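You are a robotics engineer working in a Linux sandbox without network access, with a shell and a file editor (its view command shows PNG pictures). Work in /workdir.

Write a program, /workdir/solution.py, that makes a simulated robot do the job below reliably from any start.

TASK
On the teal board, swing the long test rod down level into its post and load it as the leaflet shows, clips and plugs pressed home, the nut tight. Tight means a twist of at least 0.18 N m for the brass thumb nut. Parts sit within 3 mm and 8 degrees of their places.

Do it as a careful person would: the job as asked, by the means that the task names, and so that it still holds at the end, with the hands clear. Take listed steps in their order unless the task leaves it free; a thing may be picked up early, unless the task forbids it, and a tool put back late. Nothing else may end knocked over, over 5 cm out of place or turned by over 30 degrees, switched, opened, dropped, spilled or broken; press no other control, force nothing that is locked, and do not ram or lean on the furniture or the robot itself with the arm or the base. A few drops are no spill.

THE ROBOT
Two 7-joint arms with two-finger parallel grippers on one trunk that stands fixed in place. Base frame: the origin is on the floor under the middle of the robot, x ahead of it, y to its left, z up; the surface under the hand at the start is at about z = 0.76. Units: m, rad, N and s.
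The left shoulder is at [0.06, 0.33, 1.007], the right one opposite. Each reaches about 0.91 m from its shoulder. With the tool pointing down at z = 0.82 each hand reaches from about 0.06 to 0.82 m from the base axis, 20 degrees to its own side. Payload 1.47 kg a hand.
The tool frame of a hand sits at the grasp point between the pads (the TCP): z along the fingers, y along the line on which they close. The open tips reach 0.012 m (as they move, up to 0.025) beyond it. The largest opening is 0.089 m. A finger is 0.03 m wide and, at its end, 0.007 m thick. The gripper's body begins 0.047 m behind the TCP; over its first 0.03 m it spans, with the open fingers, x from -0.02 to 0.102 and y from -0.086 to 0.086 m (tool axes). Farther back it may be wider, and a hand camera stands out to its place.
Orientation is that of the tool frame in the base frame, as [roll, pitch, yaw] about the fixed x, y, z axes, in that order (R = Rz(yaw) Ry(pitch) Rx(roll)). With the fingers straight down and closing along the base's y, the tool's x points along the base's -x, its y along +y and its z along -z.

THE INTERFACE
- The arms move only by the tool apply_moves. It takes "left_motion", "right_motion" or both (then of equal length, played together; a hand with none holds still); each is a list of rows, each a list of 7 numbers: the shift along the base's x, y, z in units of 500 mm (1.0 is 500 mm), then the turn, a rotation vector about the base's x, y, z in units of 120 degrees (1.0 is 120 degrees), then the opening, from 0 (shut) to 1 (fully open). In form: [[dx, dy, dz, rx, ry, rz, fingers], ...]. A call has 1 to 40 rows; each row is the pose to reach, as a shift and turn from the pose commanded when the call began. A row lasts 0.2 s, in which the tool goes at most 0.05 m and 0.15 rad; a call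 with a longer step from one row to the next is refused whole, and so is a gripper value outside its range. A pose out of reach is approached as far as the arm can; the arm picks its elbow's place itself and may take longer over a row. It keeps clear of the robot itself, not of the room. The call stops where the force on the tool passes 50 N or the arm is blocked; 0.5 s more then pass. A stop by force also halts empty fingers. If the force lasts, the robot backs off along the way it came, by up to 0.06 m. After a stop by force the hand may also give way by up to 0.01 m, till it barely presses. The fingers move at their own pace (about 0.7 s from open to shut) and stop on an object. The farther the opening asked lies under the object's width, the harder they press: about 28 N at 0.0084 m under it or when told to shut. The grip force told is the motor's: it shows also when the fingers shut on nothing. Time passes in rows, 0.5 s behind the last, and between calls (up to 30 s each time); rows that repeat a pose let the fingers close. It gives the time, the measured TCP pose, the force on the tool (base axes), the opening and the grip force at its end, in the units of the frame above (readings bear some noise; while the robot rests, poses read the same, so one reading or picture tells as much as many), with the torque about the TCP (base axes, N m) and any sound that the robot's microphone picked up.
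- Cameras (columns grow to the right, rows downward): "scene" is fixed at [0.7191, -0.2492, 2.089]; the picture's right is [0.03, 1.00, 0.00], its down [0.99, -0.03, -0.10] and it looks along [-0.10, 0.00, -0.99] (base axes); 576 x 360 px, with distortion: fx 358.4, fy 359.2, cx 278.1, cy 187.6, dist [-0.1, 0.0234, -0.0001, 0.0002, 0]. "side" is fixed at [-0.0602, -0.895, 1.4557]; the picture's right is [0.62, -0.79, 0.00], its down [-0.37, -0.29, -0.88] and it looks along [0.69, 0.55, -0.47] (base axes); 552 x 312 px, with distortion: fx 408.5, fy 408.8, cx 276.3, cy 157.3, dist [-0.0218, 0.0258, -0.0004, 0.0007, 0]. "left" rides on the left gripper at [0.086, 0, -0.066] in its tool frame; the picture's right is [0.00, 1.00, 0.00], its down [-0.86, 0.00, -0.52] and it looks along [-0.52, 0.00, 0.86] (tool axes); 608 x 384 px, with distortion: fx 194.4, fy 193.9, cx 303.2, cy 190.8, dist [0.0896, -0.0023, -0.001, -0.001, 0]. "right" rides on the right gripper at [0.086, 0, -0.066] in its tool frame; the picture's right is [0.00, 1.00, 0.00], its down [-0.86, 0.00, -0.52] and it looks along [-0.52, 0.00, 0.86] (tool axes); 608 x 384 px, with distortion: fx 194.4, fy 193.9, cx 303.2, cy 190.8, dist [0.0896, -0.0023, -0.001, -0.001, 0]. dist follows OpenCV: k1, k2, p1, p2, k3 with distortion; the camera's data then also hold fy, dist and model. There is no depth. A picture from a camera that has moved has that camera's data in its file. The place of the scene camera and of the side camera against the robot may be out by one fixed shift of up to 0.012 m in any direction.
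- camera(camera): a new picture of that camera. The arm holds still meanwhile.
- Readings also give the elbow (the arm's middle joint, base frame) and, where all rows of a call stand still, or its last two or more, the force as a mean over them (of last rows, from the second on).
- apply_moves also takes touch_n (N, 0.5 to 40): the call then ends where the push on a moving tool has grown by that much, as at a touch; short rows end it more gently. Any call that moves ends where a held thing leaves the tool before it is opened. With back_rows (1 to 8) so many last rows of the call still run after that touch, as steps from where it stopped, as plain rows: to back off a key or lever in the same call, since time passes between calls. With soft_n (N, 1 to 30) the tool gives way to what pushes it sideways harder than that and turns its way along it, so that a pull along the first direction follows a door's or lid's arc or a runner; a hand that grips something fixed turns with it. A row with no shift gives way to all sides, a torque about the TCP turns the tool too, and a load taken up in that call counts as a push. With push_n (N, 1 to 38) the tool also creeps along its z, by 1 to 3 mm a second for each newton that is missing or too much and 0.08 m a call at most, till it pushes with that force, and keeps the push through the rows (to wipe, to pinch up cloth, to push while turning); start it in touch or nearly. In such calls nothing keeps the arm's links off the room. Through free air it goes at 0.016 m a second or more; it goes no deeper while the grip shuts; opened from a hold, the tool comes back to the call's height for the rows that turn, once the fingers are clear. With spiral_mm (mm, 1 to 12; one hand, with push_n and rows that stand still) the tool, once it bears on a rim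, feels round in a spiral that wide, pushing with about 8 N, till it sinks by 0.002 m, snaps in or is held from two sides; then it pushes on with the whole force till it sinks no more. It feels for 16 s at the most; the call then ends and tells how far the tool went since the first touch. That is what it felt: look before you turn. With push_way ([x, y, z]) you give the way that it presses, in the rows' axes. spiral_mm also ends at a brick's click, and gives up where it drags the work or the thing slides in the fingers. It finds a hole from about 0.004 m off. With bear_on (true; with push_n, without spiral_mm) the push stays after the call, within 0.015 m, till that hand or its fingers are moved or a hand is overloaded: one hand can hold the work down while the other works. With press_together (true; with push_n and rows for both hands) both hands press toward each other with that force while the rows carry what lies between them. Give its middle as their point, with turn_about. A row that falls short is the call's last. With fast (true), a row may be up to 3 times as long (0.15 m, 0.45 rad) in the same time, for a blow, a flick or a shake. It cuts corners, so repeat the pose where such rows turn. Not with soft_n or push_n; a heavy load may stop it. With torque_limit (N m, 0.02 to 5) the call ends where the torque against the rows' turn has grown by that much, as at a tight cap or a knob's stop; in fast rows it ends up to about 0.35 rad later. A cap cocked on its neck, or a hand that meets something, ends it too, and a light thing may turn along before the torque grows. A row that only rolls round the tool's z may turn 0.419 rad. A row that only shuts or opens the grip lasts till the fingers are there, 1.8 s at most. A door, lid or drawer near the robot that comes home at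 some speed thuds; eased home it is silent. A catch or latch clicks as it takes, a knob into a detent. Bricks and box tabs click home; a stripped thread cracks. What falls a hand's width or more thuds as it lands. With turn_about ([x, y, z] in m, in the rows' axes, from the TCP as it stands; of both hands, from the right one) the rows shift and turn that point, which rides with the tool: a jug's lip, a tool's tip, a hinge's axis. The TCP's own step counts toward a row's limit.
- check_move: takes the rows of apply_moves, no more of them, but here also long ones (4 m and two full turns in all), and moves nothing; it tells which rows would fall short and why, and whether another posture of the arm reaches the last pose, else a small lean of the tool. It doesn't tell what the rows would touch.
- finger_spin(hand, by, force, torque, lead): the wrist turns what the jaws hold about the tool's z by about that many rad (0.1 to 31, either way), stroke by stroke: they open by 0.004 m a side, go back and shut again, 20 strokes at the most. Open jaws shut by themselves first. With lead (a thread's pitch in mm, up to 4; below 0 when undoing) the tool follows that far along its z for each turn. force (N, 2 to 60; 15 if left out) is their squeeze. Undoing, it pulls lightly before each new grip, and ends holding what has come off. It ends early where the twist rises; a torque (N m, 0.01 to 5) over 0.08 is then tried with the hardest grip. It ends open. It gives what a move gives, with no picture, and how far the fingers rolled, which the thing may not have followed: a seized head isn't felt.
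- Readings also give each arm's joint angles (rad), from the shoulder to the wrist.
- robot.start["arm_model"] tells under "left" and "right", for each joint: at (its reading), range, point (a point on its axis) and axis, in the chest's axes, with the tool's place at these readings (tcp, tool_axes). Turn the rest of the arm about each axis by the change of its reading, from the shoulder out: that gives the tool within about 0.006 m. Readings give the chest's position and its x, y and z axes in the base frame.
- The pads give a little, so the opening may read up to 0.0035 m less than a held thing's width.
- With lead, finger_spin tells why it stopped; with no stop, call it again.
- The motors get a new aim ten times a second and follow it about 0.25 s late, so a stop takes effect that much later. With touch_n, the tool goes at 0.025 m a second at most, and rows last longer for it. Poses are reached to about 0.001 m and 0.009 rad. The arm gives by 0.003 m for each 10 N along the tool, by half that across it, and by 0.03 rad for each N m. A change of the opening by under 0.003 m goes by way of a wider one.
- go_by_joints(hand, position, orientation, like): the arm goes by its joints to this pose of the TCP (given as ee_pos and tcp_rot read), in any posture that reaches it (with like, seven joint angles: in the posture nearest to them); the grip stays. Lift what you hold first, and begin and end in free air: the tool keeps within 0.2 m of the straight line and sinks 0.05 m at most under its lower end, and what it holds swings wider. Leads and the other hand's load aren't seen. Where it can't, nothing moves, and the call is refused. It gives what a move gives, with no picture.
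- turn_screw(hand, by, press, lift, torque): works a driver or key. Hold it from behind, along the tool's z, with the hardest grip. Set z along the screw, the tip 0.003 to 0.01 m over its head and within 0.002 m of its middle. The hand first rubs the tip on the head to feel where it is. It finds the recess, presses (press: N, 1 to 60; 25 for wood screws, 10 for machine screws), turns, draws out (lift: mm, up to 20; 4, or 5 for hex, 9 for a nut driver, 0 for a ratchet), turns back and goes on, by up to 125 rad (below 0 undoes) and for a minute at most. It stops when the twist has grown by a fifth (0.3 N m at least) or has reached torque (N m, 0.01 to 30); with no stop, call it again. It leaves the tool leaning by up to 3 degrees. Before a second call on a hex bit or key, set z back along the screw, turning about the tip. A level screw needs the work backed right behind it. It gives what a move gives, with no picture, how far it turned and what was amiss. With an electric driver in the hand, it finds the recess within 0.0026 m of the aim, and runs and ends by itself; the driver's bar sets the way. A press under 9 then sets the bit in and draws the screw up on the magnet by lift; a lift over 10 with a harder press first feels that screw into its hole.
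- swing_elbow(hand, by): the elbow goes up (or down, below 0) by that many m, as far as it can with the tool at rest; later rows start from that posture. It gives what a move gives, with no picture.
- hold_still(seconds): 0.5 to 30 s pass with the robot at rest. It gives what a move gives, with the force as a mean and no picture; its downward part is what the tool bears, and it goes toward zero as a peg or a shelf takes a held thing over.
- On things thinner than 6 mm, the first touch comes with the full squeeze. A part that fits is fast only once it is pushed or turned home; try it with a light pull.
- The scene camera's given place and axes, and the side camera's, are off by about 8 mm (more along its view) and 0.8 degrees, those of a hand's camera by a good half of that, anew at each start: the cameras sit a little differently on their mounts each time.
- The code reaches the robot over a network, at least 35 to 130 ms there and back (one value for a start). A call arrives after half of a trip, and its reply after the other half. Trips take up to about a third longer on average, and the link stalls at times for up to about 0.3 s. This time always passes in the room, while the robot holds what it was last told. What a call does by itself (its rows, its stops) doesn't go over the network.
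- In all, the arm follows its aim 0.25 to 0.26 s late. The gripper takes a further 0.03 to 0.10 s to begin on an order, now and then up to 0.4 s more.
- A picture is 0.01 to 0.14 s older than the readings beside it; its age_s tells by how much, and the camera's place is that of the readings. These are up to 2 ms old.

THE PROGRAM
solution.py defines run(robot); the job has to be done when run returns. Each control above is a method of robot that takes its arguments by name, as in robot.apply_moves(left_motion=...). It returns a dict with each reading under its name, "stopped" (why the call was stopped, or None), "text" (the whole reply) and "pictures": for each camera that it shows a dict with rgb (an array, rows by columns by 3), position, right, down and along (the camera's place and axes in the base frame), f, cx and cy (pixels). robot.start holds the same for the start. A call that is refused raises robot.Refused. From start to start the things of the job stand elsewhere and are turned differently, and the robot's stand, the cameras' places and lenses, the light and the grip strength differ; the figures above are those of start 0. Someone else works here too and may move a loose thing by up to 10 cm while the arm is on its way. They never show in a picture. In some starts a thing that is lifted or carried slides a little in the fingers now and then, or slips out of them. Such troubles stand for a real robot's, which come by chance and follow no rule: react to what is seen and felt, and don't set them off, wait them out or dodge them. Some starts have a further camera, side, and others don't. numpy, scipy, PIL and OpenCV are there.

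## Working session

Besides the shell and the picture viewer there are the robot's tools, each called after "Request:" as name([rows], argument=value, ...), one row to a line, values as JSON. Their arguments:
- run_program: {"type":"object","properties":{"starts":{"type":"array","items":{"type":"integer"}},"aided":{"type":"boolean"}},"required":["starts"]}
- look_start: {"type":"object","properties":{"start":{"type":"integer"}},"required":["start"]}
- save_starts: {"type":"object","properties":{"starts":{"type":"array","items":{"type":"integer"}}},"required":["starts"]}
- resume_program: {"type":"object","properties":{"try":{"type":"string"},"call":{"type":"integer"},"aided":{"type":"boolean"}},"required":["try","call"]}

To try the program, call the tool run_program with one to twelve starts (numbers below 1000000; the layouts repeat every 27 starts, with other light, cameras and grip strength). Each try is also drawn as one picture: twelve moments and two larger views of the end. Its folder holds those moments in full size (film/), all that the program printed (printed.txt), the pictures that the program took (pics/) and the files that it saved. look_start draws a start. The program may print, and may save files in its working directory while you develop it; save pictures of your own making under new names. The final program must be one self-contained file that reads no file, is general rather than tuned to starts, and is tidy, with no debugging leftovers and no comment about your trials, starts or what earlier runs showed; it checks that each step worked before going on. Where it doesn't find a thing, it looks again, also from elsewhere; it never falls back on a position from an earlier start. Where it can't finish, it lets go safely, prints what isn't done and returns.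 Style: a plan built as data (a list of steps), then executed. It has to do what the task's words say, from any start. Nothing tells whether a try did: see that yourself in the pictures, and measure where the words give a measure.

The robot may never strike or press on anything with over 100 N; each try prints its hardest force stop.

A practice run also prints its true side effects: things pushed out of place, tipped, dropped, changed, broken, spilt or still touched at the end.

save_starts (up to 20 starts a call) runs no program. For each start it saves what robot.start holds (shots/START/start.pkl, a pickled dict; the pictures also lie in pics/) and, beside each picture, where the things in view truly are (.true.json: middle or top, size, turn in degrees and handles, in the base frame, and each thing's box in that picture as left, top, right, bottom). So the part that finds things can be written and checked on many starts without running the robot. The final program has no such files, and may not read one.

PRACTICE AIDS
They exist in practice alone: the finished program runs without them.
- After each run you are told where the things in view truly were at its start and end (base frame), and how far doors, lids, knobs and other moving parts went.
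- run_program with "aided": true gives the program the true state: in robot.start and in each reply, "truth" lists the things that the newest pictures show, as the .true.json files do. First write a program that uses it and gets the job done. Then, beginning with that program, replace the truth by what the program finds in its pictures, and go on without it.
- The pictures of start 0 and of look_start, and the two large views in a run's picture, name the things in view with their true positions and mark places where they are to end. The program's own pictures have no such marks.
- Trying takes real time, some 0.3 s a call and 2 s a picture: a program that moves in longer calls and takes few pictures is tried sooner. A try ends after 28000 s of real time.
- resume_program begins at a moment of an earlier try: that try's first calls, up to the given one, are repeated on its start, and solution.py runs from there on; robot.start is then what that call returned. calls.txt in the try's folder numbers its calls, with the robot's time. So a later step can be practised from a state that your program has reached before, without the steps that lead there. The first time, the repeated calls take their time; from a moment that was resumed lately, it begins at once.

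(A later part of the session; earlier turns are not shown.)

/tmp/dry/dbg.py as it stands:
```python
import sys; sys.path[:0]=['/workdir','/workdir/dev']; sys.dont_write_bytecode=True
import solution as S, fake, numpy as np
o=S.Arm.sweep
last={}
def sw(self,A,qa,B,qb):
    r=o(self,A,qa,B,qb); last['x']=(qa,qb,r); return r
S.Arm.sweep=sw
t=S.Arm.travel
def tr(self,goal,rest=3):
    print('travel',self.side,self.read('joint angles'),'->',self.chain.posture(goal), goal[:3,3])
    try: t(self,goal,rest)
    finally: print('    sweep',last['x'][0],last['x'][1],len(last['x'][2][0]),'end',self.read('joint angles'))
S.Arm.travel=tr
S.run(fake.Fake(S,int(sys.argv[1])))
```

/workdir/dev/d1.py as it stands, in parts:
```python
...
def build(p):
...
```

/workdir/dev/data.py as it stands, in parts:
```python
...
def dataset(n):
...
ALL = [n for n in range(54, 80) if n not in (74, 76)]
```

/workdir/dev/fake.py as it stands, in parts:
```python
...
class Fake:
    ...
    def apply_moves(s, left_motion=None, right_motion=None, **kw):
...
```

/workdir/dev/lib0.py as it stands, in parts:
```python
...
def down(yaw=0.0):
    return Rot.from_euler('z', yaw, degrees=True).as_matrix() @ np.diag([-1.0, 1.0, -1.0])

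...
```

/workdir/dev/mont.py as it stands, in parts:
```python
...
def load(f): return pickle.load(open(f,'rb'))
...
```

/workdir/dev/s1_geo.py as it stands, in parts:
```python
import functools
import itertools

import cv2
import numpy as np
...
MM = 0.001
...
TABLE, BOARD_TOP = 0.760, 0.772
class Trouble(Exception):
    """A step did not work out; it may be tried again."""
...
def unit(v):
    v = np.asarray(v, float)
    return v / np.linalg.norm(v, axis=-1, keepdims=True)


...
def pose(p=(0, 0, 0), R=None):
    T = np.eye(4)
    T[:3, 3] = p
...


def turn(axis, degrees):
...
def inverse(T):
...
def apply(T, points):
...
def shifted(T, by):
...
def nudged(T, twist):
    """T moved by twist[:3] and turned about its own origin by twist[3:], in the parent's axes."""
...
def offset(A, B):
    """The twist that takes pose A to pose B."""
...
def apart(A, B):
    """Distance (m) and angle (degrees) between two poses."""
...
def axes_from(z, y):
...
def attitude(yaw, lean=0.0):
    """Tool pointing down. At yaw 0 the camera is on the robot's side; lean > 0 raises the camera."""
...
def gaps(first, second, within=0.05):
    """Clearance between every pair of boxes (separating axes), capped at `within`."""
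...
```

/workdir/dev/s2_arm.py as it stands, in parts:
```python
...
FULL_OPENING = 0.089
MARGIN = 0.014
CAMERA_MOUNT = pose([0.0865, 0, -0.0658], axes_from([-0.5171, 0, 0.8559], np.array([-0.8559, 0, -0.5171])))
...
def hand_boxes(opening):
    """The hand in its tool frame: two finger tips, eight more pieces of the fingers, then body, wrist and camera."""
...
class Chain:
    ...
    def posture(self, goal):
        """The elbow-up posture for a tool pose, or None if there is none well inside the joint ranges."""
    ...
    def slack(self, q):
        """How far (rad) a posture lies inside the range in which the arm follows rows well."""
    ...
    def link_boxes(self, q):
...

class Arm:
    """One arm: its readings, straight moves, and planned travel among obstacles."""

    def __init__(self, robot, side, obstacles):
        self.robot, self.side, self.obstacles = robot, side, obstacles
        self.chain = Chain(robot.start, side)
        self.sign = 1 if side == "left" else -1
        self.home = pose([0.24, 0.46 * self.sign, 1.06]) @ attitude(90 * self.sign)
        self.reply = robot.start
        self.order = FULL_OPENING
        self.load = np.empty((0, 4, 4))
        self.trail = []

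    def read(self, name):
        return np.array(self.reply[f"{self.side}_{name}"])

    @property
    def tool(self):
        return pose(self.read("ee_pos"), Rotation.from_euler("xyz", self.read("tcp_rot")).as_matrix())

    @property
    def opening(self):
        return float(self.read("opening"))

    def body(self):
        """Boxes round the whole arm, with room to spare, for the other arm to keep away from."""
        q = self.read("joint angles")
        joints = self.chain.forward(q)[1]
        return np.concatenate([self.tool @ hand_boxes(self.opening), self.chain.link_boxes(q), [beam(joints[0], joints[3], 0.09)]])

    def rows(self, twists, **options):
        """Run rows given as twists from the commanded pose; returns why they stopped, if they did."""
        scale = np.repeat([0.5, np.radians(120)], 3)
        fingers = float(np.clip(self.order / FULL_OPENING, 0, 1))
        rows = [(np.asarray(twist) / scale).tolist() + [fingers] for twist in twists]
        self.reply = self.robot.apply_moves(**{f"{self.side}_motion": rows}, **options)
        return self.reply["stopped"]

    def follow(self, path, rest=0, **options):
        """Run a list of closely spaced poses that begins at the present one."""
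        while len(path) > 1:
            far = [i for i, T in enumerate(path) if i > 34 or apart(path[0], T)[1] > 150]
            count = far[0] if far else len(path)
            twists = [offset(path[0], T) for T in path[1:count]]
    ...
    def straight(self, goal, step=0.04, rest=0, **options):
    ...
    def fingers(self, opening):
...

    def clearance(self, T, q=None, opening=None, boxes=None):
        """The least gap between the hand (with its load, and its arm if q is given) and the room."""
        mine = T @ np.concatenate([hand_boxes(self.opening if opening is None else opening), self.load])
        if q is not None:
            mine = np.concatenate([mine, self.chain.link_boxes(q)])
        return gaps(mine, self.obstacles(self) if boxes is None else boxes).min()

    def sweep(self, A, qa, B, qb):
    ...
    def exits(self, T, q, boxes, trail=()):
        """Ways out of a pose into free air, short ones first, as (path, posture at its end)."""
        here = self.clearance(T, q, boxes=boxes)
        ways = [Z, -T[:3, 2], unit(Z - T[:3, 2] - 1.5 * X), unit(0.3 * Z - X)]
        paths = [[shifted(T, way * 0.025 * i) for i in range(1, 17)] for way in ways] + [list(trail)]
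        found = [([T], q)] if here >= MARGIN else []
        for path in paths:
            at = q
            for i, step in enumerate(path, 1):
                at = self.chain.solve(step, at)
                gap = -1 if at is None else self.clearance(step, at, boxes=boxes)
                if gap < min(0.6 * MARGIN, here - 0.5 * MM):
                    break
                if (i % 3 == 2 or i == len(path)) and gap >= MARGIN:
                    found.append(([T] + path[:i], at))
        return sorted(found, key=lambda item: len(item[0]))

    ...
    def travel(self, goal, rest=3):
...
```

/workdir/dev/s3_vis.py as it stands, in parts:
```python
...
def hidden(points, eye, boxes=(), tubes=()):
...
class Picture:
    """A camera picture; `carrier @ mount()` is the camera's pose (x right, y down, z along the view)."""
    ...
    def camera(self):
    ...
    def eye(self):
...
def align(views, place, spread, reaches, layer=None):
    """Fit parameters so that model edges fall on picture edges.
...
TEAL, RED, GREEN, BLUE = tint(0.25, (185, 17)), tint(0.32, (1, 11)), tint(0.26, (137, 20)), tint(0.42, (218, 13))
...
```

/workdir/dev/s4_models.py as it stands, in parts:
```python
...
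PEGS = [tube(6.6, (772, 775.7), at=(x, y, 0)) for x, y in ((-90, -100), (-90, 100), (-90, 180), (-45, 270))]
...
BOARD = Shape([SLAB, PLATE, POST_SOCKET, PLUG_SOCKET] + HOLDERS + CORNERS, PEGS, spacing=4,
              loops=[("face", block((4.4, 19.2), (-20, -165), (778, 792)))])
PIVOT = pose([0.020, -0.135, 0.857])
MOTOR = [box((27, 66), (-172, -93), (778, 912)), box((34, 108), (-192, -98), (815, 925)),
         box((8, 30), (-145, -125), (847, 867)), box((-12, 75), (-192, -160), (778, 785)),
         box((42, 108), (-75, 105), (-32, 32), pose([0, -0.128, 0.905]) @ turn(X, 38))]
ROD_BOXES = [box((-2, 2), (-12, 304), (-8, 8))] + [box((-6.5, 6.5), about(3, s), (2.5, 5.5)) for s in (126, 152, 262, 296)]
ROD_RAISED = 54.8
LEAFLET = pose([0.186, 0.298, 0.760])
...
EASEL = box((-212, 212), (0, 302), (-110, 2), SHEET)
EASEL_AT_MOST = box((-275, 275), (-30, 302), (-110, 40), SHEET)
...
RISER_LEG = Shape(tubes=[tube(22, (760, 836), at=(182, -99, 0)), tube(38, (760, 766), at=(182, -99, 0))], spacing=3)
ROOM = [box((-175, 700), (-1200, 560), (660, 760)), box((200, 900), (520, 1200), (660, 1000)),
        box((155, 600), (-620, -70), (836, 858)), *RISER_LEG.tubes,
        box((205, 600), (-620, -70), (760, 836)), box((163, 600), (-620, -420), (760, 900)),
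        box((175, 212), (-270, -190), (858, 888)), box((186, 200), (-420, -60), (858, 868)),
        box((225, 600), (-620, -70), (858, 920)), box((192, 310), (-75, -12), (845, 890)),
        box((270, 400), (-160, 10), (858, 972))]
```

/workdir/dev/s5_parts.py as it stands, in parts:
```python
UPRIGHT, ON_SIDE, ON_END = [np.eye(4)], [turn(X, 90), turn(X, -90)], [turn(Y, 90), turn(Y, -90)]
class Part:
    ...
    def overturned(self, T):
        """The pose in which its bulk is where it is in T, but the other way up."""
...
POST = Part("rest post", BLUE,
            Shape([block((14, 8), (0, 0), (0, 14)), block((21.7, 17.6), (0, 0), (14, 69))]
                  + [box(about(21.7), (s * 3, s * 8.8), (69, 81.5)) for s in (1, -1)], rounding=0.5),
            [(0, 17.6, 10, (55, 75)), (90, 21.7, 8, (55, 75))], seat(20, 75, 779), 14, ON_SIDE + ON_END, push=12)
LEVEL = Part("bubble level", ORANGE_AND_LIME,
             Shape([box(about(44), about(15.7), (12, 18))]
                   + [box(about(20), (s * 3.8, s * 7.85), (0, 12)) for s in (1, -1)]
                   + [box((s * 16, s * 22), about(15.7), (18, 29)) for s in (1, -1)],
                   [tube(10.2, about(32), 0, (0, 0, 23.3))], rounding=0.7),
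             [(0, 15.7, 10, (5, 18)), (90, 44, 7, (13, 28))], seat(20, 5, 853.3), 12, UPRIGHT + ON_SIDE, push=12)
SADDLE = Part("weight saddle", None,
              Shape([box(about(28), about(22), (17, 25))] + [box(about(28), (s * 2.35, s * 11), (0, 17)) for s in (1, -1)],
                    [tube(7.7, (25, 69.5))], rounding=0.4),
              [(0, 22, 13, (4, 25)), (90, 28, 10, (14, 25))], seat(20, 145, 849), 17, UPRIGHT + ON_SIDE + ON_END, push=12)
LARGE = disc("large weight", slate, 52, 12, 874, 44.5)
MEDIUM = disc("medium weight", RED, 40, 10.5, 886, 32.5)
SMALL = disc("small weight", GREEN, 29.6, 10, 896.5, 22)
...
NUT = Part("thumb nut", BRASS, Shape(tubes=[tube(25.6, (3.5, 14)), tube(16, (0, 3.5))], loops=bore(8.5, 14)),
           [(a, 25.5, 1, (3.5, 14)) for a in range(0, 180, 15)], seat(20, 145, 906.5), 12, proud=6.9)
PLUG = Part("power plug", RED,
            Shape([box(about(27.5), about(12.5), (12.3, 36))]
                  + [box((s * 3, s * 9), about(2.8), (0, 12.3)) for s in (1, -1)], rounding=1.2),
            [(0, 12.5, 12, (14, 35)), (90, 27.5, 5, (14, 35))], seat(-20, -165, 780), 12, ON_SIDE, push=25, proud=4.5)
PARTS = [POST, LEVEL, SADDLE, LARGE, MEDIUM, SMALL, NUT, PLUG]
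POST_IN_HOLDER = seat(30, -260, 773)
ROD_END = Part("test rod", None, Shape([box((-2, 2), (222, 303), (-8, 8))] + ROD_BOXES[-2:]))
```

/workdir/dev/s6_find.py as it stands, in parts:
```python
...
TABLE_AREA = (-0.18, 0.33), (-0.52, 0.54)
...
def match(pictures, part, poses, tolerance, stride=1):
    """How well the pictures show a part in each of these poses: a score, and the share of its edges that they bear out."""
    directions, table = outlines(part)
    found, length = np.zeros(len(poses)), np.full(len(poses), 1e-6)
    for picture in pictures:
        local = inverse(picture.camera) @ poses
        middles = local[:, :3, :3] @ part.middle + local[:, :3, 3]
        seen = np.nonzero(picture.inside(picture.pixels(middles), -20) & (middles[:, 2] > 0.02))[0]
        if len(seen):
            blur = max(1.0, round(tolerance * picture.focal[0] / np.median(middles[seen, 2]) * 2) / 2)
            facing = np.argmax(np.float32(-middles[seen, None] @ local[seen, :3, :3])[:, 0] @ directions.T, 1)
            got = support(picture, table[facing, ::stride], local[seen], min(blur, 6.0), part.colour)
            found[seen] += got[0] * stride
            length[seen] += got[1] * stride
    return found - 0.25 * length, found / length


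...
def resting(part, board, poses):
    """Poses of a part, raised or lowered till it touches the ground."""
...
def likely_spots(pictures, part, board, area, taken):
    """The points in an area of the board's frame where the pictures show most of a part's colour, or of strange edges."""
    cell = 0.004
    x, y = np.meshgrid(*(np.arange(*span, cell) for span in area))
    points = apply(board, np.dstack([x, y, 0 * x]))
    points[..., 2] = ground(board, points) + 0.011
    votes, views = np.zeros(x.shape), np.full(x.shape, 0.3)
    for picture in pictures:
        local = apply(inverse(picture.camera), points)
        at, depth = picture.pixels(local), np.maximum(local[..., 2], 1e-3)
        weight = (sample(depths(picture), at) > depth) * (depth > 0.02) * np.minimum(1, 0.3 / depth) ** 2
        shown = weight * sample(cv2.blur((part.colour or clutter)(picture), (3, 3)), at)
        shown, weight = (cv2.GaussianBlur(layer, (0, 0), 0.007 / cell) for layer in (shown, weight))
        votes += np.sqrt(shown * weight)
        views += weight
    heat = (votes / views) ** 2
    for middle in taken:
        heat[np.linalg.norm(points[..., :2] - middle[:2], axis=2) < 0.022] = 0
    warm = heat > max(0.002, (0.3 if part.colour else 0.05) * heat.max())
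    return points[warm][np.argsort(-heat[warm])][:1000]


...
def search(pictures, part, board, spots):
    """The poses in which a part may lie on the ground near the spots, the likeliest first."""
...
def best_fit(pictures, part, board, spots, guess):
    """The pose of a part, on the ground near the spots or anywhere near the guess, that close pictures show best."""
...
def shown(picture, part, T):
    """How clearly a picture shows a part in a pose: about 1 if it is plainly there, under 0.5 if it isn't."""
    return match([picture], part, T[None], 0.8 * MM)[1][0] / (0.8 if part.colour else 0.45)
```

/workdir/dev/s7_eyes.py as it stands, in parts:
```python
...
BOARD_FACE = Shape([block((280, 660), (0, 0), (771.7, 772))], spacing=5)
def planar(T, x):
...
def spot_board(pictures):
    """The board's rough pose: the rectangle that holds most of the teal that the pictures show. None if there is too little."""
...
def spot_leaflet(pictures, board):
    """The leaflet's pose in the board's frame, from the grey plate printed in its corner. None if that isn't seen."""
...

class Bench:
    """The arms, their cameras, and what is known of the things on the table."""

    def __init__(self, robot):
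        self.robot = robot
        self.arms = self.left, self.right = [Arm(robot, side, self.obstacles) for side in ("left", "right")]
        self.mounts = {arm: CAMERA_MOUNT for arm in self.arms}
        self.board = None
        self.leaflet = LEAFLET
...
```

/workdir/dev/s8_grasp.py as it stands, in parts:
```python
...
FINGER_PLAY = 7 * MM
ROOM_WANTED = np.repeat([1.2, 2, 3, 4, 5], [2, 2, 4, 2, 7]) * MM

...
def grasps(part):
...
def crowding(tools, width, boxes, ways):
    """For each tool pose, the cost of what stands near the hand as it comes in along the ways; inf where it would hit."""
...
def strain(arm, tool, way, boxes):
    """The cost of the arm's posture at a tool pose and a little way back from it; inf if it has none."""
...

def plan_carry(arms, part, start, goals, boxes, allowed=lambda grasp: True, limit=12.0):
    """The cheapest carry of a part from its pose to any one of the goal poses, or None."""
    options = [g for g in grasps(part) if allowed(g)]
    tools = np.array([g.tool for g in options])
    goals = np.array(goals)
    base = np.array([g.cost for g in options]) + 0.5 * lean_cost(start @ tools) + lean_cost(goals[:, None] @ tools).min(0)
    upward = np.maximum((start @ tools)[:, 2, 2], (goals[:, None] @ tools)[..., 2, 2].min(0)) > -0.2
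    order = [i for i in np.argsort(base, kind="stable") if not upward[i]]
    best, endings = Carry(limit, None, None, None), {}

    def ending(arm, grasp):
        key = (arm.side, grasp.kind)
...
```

```bash
cd /workdir; cp /tmp/closea.pk /tmp/closeb.pk dev/
python3 - <<'EOF'
s = open('dev/s2_arm.py').read()
s = s.replace('''        self.load = np.empty((0, 4, 4))
        self.trail = []
''', '''        self.hold = None
        self.trail = []
        self.clicks = 0
''')
s = s.replace('''class Arm:
''', '''class Hold:
    """A part in a hand: its pose in the tool's frame, and its width between the pads."""

    def __init__(self, part, T, width):
        self.part, self.T, self.width = part, T, width


class Arm:
''')
s = s.replace('''        self.reply = self.robot.apply_moves(**{f"{self.side}_motion": rows}, **options)
        return self.reply["stopped"]
''', '''        self.reply = self.robot.apply_moves(**{f"{self.side}_motion": rows}, **options)
        self.clicks += bool(re.search("heard:.*(snap|click)", self.reply["text"]))
        return self.reply["stopped"]

    def push(self, force, seconds=0.6, **options):
        """Press straight down."""
        self.rows([np.zeros(6)] * round(seconds / 0.2), push_n=force, push_way=[0, 0, -1], **options)
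''')
s = s.replace('''    def clearance(self, T, q=None, opening=None, boxes=None):
        """The least gap between the hand (with its load, and its arm if q is given) and the room."""
        mine = T @ np.concatenate([hand_boxes(self.opening if opening is None else opening), self.load])
        if q is not None:
            mine = np.concatenate([mine, self.chain.link_boxes(q)])
        return gaps(mine, self.obstacles(self) if boxes is None else boxes).min()
''', '''    def clearance(self, T, q, boxes):
        """The least gap between the boxes and the hand, with its load, and with its arm if a posture is given."""
        mine = [T @ hand_boxes(self.opening)]
        mine += [T @ self.hold.T @ self.hold.part.solids] if self.hold else []
        mine += [] if q is None else [self.chain.link_boxes(q)]
        return gaps(np.concatenate(mine), boxes).min()
''').replace('boxes=boxes', 'boxes')
s = s.replace('''    def body(self):''', '''    @property
    def parked(self):
        return apart(self.tool, self.home)[0] < 0.03

    def body(self):''')
open('dev/s2_arm.py', 'w').write(s)
s = open('dev/s1_geo.py').read()
s = s.replace('import itertools\n', 'import itertools\nimport re\n')
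open('dev/s1_geo.py', 'w').write(s)
s = open('dev/s6_find.py').read()
s = s.replace("heat[np.linalg.norm(points[..., :2] - middle[:2], axis=2) < 0.022] = 0", "heat[np.linalg.norm((points - middle) * [1, 1, 0.5], axis=2) < 0.023] = 0")
s = s.replace('''    return match([picture], part, T[None], 0.8 * MM)[1][0] / (0.8 if part.colour else 0.45)''', '''    return match([picture], part, T[None], 0.8 * MM)[1][0] / (0.72 if part.colour else 0.41)''')
s = s.replace("return found - 0.25 * length, found / length", "return found - 0.25 * length, found / (length + 20)").replace("np.full(len(poses), 1e-6)", "np.zeros(len(poses))")
open('dev/s6_find.py', 'w').write(s)

s = open('dev/s7_eyes.py').read()
s = s[:s.index('class Bench:')] + '''# ---------------------------------------------------------------- looking at the bench

OVERVIEWS = [("right", (-90, -90), (-0.15, 0.2), -90), ("right", (-30, -290), (0.1, -0.1), -180),
             ("right", (100, -260), (0.0, -0.45), -270), ("left", (-90, 130), (-0.15, -0.2), 90),
             ("left", (-20, 300), (0.1, 0.1), 180), ("left", (130, 130), (-0.1, 0.4), 270)]
OTHER_VIEWS = [("right", (0, -380), (-0.3, 0.0), -90), ("right", (135, -170), (0.0, -0.9), -270),
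               ("right", (-40, -60), (-0.5, 0.0), -60), ("left", (40, 400), (-0.3, 0.0), 90),
               ("left", (150, -40), (0.0, 0.9), 270), ("left", (20, 100), (-0.5, 0.0), 60),
               ("left", (100, 290), (-0.2, -0.2), 130)]


def around(point):
    return point + np.random.default_rng(0).normal(0, 0.005, (100, 3))


class Bench:
    """The arms, their cameras, and what is known of the things on the table."""

    def __init__(self, robot):
        self.robot = robot
        self.arms = self.left, self.right = [Arm(robot, side, self.obstacles) for side in ("left", "right")]
        self.mounts = {arm: CAMERA_MOUNT for arm in self.arms}
        self.board = None
        self.easel = LEAFLET @ EASEL_AT_MOST
        self.rod_angle = ROD_RAISED
        self.places = {}

    def other(self, arm):
        return self.left if arm is self.right else self.right

    def rod(self, angle):
        return self.board @ PIVOT @ turn(X, angle)

    def boxes(self, without=None):
        """Boxes round all that stands still, leaving out one part or the rod."""
        solids = [self.board @ np.concatenate([MOTOR, ROOM, [self.easel], BOARD.cores[0], PEGS])]
        solids += [[arm.chain.column for arm in self.arms]]
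        solids += [] if without is ROD_END else [self.rod(self.rod_angle) @ np.array(ROD_BOXES)]
        return np.concatenate(solids + [T @ part.solids for part, T in self.places.items() if part is not without])

    def obstacles(self, arm):
        return np.concatenate([self.boxes(), self.other(arm).body()])

    def furnish(self, picture, subject=None):
        picture.furnish(np.concatenate([picture.hand, self.boxes(subject)]), [(BOARD, self.board), (RISER_LEG, self.board)])

    def picture(self, arm, subject=None):
        """A picture from a hand's camera. The tool's place is the mean of the two readings that tell it."""
        data = self.robot.camera(camera=arm.side)["pictures"][arm.side]
        told = pose(data["position"], axes_from(data["along"], np.array(data["down"]))) @ inverse(CAMERA_MOUNT)
        tool = nudged(told, offset(told, arm.tool) / 2)
        picture = Picture(data, tool, lambda: self.mounts[arm])
        picture.arm, picture.hand = arm, tool @ hand_boxes(arm.opening)[:11]
        if self.board is None:
            picture.furnish(picture.hand, [])
        else:
            self.furnish(picture, subject)
        return picture

    def park(self, arm):
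        if not arm.parked:
            arm.travel(arm.home, rest=0)

    def viewpoints(self, arms, subject, target, distance, rating):
        """(arm, tool pose) pairs from which a camera has a free view of a point, the best first.

        rating(yaws, ways) gives the cost of each hand yaw with its way from the point to the camera.
        """
        grid = np.array(list(itertools.product(range(0, 360, 20), (-30, -15, 0, 15, 30, 50, 70), (4, 16, 30), (1, 1.25, 1.6, 2.1))))
        tools = np.array([attitude(yaw, lean) for yaw, lean in grid[:, :2]])
        cameras, off = tools @ CAMERA_MOUNT, np.radians(grid[:, 2:3])
        ways = cameras[:, :3, 1] * np.sin(off) - cameras[:, :3, 2] * np.cos(off)
        eyes = target + ways * distance * grid[:, 3:]
        tools[:, :3, 3] = eyes - cameras[:, :3, 3]
        base = rating(grid[:, 0], ways) + 3 * (grid[:, 3] - 1) + (grid[:, 1] / 60) ** 2 + (grid[:, 2] / 45) ** 2
        boxes, walls, queue = self.boxes(), self.boxes(subject), []
        rim = target + 0.016 * np.array([X, -X, Y, -Y, 0.3 * Z]) + 0.004 * Z
        covered = hidden(rim, rim[-1] + MM * Z, walls)
        for i in np.argsort(base):
            while queue and queue[0][0] < base[i]:
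                yield queue.pop(0)[1:]
            cost = base[i] + 6 * (hidden(rim, eyes[i], walls) & ~covered).mean()
            if cost > base[i] + 3 or gaps(tools[i] @ hand_boxes(FULL_OPENING), boxes, 0.02).min() < 1.2 * MARGIN:
                continue
            for arm in arms:
                q = arm.chain.posture(tools[i])
                if q is not None and gaps(arm.chain.link_boxes(q), boxes).min() > 1.2 * MARGIN:
                    effort = 0.25 * np.abs(q - arm.read("joint angles")).max() + 3 * max(0.0, 0.3 - arm.chain.slack(q))
                    effort += np.linalg.norm(target[:2] - arm.chain.points[0, :2]) + 0.3 * (not self.other(arm).parked)
                    queue = sorted(queue + [(cost + effort, arm, tools[i])], key=lambda item: item[0])
        yield from (item[1:] for item in queue)

    def look(self, subject, target, distance, rating, arms=None):
        """A picture of a point from the best viewpoint that a hand can get to."""
        for arm, tool in itertools.islice(self.viewpoints(arms or self.arms, subject, target, distance, rating), 6):
            try:
                self.park(self.other(arm))
                arm.travel(tool)
            except Trouble:
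                continue
            if arm.order < FULL_OPENING:
                arm.fingers(FULL_OPENING)
            return self.picture(arm, subject)
        raise Trouble("no camera could be brought to a view")

    def overviews(self, views, subject=None):
        """Wide pictures, each given as (hand, point on the board in mm, slant of the view, yaw of the hand)."""
        pictures = []
        for side, point, slant, yaw in views:
            def rating(yaws, ways):
                return 12 * (1 - ways @ unit([*slant, 1])) + 4 * (1 - np.cos(np.radians(yaws - yaw)))
            target = apply(self.board, [point[0] * MM, point[1] * MM, BOARD_TOP])
            with contextlib.suppress(Trouble):
                pictures.append(self.look(subject, target, 0.28, rating, [getattr(self, side)]))
        return pictures

    def calibrate(self, pictures):
        """Fit the board's pose and both camera mounts to the board's edges in the pictures."""
        for shape, reaches, layer in [(BOARD_FACE, (10, 6, 4, 3), TEAL), (BOARD, (3, 2, 1.5, 1.5), None)]:
            board, known = self.board, {arm: offset(CAMERA_MOUNT, self.mounts[arm]) for arm in self.arms}

            def mount(x, arm):
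                return nudged(CAMERA_MOUNT, known[arm] + (x[3:9] if arm is self.left else x[9:]))

            x = align([(p, shape) for p in pictures],
                      lambda x, i: inverse(pictures[i].carrier @ mount(x, pictures[i].arm)) @ planar(board, x),
                      [0.01, 0.01, 0.03] + ([0.008] * 3 + [0.012] * 3) * 2, reaches, layer)
            self.board, self.mounts = planar(board, x), {arm: mount(x, arm) for arm in self.arms}

    def survey(self):
        """Find the board, set the cameras right by it, and see roughly where everything lies."""
        self.board, self.mounts = None, {arm: CAMERA_MOUNT for arm in self.arms}
        first = [self.picture(arm) for arm in self.arms]
        self.board = spot_board(first)
        if self.board is None:
            self.board = spot_board(first + [Picture(self.robot.camera(camera="scene")["pictures"]["scene"])])
        if self.board is None:
            for arm in self.arms:
                arm.straight(shifted(arm.tool, 0.04 * (Z + arm.sign * Y)), rest=2)
            raise Trouble("the teal board is not in view")
        self.places = {POST: self.board @ POST_IN_HOLDER}
        pictures = self.overviews(OVERVIEWS)
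        if len(pictures) < 4:
            raise Trouble("the board could not be seen from enough sides")
        self.calibrate(first + pictures)
        self.places = {POST: self.board @ POST_IN_HOLDER}
        for picture in pictures:
            picture.furnish(picture.hand, [])
        leaflet = spot_leaflet([p for p in pictures if p.arm is self.left], self.board)
        self.easel = self.easel if leaflet is None else leaflet @ EASEL
        for picture in pictures:
            self.furnish(picture)
        for part in (LEVEL, MEDIUM, SMALL, NUT, PLUG, LARGE, SADDLE):
            spots = self.spots(pictures, part)
            if len(spots):
                self.places[part] = search(pictures, part, self.board, spots)[0]

    def spots(self, pictures, part, near=None, misses=()):
        """Where on the table, or within some 15 cm of a point, the pictures hint at a part."""
        area = TABLE_AREA
        if near is not None:
            area = [np.clip(c, low, high) + np.array([-0.15, 0.15]) for c, (low, high) in zip(apply(inverse(self.board), near), area)]
        taken = [apply(T, other.middle) for other, T in self.places.items() if other is not part]
        return likely_spots(pictures, part, self.board, area, taken + list(misses))

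    def leads(self, part):
        """Poses worth a close look: the last known one, then what ever wider searches turn up."""
        searches = [(OVERVIEWS, None), (OTHER_VIEWS, None)]
        if part in self.places:
            yield self.places[part]
            near = apply(self.places[part], part.middle)
            x, y, _ = apply(inverse(self.board), near) / MM
            side, sign = ("left", 1) if near[1] > 0 else ("right", -1)
            searches.insert(0, ([(side, (x, y), (-0.3, 0), 90 * sign), (side, (x, y), (0, 0.4 * sign), 240 * sign)], near))
        for views, near in searches:
            pictures, misses = self.overviews(views, part), []
            for _ in range(2):
                spots = self.spots(pictures, part, near, misses)
                if len(spots):
                    guess = search(pictures, part, self.board, spots)[0]
                    misses.append(apply(guess, part.middle))
                    if max(shown(picture, part, guess) for picture in pictures) > 0.45:
                        yield guess

    def inspect(self, part, guess):
        """A part's exact pose, from two close pictures of the place where it is thought to be. None if it isn't there."""
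        for _ in range(2):
            self.places[part], middle = guess, apply(guess, part.middle)
            first = self.look(part, middle, 0.13, lambda yaws, ways: 8 * (ways[:, 2] - 0.85) ** 2)
            guess = best_fit([first], part, self.board, around(middle), guess)
            if shown(first, part, guess) < 0.75:
                guess = best_fit([first], part, self.board, np.r_[self.spots([first], part, middle), around(middle)], guess)
            if shown(first, part, guess) < 0.55:
                return None
            if np.linalg.norm(apply(guess, part.middle) - middle) < 0.03:
                break
        self.places[part], middle = guess, apply(guess, part.middle)
        edge_on = guess[:3, 2] * (part is NUT and abs(guess[2, 2]) < 0.8)

        def rating(yaws, ways):
            return 8 * (ways[:, 2] - 0.7) ** 2 + 6 * np.maximum(0, ways @ unit(first.eye - middle) - 0.55) + 10 * np.abs(ways @ edge_on)
        pictures = [first, self.look(part, middle, 0.13, rating)]
        T = best_fit(pictures, part, self.board, around(middle), guess)
        clear = [shown(picture, part, T) for picture in pictures]
        return T if min(clear) > 0.5 and np.mean(clear) > 0.7 else None

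    def find(self, part):
        for guess in self.leads(part):
            with contextlib.suppress(Trouble):
                T = self.inspect(part, guess)
                if T is not None:
                    self.places[part] = T
                    return T
        self.places.pop(part, None)
        raise Trouble(f"the {part.name} is nowhere to be seen")

    def measure_rod(self, picture):
        """The rod's angle, from its free end in a picture."""
        angles = np.arange(-2, 60, 0.1)
        poses = np.array([self.rod(angle) for angle in angles])
        best = np.argmax(match([picture], ROD_END, poses, 0.8 * MM)[0])
        return angles[best] if shown(picture, ROD_END, poses[best]) > 0.6 else None
'''
open('dev/s7_eyes.py', 'w').write(s)
s = open('dev/s1_geo.py').read()
s = s.replace('import functools\n', 'import contextlib\nimport functools\n')
open('dev/s1_geo.py', 'w').write(s)

s = open('dev/s8_grasp.py').read()
s = s.replace('''def plan_carry(arms, part, start, goals, boxes, allowed=lambda grasp: True, limit=12.0):
    """The cheapest carry of a part from its pose to any one of the goal poses, or None."""
    options = [g for g in grasps(part) if allowed(g)]
''', '''def plan_carry(arms, part, start, goals, boxes, limit):
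    """The cheapest carry of a part from its pose to any one of the goal poses, or None if all cost more than the limit."""
    options = grasps(part)
''')
s += '''


def free_spots(board, boxes):
    """The two places on the board that have most room for putting a part down."""
    places = [apply(board, [x * MM, y * MM, BOARD_TOP]) for x, y in STAGING]
    room = [gaps([pose(p + 0.04 * Z, np.eye(3) * [1e-3, 1e-3, 0.032])], boxes, 0.07).min() for p in places]
    return [places[i] for i in np.argsort(np.negative(room), kind="stable")[:2]]


def put_down(part, board, spot, turns):
    """Poses in which a part rests on a spot, for each of the turns at every 30 degrees of yaw."""
    poses = np.array([pose(spot) @ turn(Z, yaw) @ T @ pose(-part.middle) for T in turns for yaw in range(0, 360, 30)])
    return resting(part, board, poses)


def plan_move(arms, part, start, board, boxes):
    """The first carry on a part's way to its seat, and whether it ends there or where the part is to be gripped anew."""
    seats = shifted(board @ part.seat, part.proud * Z) @ part.turns
    direct = plan_carry(arms, part, start, seats, boxes, 9.0)
    if direct and direct.cost < 4.5:
        return direct, True
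    best, total = direct, direct.cost + 1 if direct else 16.0
    as_found = UPRIGHT if start[2, 2] > 0.999 and not part.is_round else []
    rests = part.rests + [T for T in as_found if part.rests[0] is not T]
    spots = free_spots(board, boxes)
    for spot, rest in itertools.product(spots, rests):
        stops = put_down(part, board, spot, [rest])
        if plan_carry(arms, part, start, stops, boxes, total - 1.5) is None:
            continue
        for stop in stops[:1] if part.is_round else stops:
            onward = plan_carry(arms, part, stop, seats, boxes, min(9.0, total - 1.2))
            first = onward and plan_carry(arms, part, start, stop @ part.turns if part.is_round else [stop], boxes, total - onward.cost)
            if first:
                best, total = first, first.cost + onward.cost
        if best is not direct:
            break
    if best is None:
        spot = max(spots, key=lambda p: np.linalg.norm(p - start[:3, 3]))
        best = plan_carry(arms, part, start, put_down(part, board, spot, rests + [pose(R=start[:3, :3])]), boxes, 12.0)
    if best is None:
        raise Trouble(f"no hand can get a hold of the {part.name}")
    return best, best is direct


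def choose(arms, options, width, boxes):
    """Of options (cost, tool poses to pass through), the one that suits an arm best: (arm, tool poses)."""
    best = (np.inf, None, None)
    for cost, tools in sorted(options, key=lambda option: option[0]):
        if cost >= best[0]:
            break
        tools = np.array(tools)
        cost += crowding(tools, width, boxes, -tools[:, :3, 2]).max()
        for arm in arms if cost < best[0] else ():
            total = cost + max(strain(arm, T, -T[:3, 2], boxes) for T in tools)
            total += 0.5 * np.linalg.norm(tools[0, :2, 3] - arm.chain.points[0, :2]) + 0.3 * arm.parked
            if total < best[0] and (np.abs(np.diff([arm.chain.posture(T) for T in tools], axis=0)) < 0.8).all():
                best = (total, arm, tools)
    if best[1] is None:
        raise Trouble("no arm can get there")
    return best[1:]
'''
s = s.replace("ROOM_WANTED =", "STAGING = [(-88, 0), (-88, 40), (-88, -40), (-88, 140), (-88, -140), (0, 270), (-15, -270), (95, 270)]\nROOM_WANTED =")
open('dev/s8_grasp.py', 'w').write(s)
EOF
cat > dev/g1.py <<'EOF'
exec(open('/workdir/dev/data.py').read())
import time
out = {**pickle.load(open('/workdir/dev/closea.pk', 'rb')), **pickle.load(open('/workdir/dev/closeb.pk', 'rb'))}
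def world(n):
    d = dataset(n); start = pickle.load(open(f'/workdir/shots/{n % 27}/start.pkl', 'rb'))
    b = Bench(types.SimpleNamespace(start=start)); b.board = B = d['board']; b.easel = inverse(B) @ d['leaflet'] @ EASEL
    b.places = {p: out[n, p.name][0] for p in PARTS if (n, p.name) in out}; b.places[POST] = B @ POST_IN_HOLDER
    if n == 73: b.places[SADDLE] = resting(SADDLE, B, (pose(apply(B, [.192, .069, .77])) @ turn(Z, 60) @ turn(X, 90) @ pose(-SADDLE.middle))[None])[0]
    if n in (57, 61): b.places[NUT] = NUT.overturned(b.places[NUT])
    return b
if __name__ == '__main__':
  for n in [int(a) for a in sys.argv[1:]] or ALL:
    b = world(n); B = b.board; line = f'{n % 27:2d}'; t0 = time.time()
    for part in PARTS:
        b.rod_angle = 54.8 if part is POST else 0
        if part in b.places:
            T = b.places[part]; tilt = np.degrees(np.arccos(min(1, T[2, 2]))); txt = ''
            for k in range(4):
                try: c, last = plan_move(b.arms, part, T, B, b.boxes(part))
                except Trouble: txt += ' NONE!!'; break
                txt += f' {c.arm.side[0]}{c.cost:.1f}({c.grasp.kind[0]},{c.grasp.kind[1]})'; T = c.goal
                if last: break
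            else: txt += ' LOOP!!'
            if k or 'NONE' in txt or c.cost > 3.5: line += f' | {part.name.split()[-1 if "weight" not in part.name[3:] else 0][:3]} t{tilt:.0f}' + txt
        b.places[part] = B @ part.seat
    print(line, f'{time.time() - t0:.0f}s', flush=True)
EOF
(timeout 560 python3 dev/g1.py 54 55 56 57 58 59 60 61 62 63 64 65 > /tmp/a.txt 2>&1 & timeout 560 python3 dev/g1.py 66 67 68 69 70 71 72 73 75 77 78 79 > /tmp/b.txt 2>&1; wait); cat /tmp/a.txt /tmp/b.txt
```

```text
 0 | plu t90 l5.8(270,-45) 37s
 1 | lev t0 r4.2(0,-15) | plu t91 r3.0(180,90) r6.1(180,60) 8s
 2 | plu t90 NONE!! 21s
 3 | plu t116 NONE!! 27s
 4 | plu t94 NONE!! 7s
 5 | plu t0 r9.1(90,15) l5.4(90,45) 26s
 6 | lev t90 r4.9(90,60) | sad t90 NONE!! | plu t79 l4.8(90,45) 16s
 7 | nut t94 NONE!! | plu t90 r2.5(90,90) l5.6(270,-45) 22s
 8 | sad t90 l8.4(270,-75) l2.1(270,0) | plu t90 r1.4(270,-90) l5.7(270,-45) 19s
 9 | plu t90 l5.7(270,-45) 16s
10 | lev t0 r3.9(180,-30) r1.6(90,15) 23s
11 | lev t90 r5.0(90,60) | plu t0 r5.2(90,60) l5.6(270,-45) 27s
12 | sma t44 l3.6(0,-30) 28s
13 | plu t90 l6.5(90,75) 21s
14 | nut t90 l4.1(0,60) | plu t118 r4.2(90,90) l5.6(270,-45) 29s
15 | sad t90 l4.2(270,-60) r1.3(0,0) | plu t92 l1.7(90,90) l5.3(90,45) 28s
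16 | lev t90 NONE!! | sma t48 l3.9(0,30) | plu t90 r4.9(270,-75) l5.9(270,-45) 22s
17 | sad t90 l4.2(270,-60) r1.4(0,0) | plu t90 NONE!! 17s
18 | plu t90 r6.4(90,135) l5.6(270,-45) 18s
19 | lev t90 NONE!! | sad t90 NONE!! | plu t77 NONE!! 9s
21 | sad t0 l4.6(180,45) r1.3(0,0) | plu t90 r1.4(270,-90) l5.5(270,-45) 25s
23 | lev t0 r4.7(270,45) | plu t90 l2.7(270,-90) l5.6(270,-45) 30s
24 | nut t52 r5.3(0,75) | plu t90 NONE!! 20s
25 | lev t90 r5.5(90,60) 16s
```

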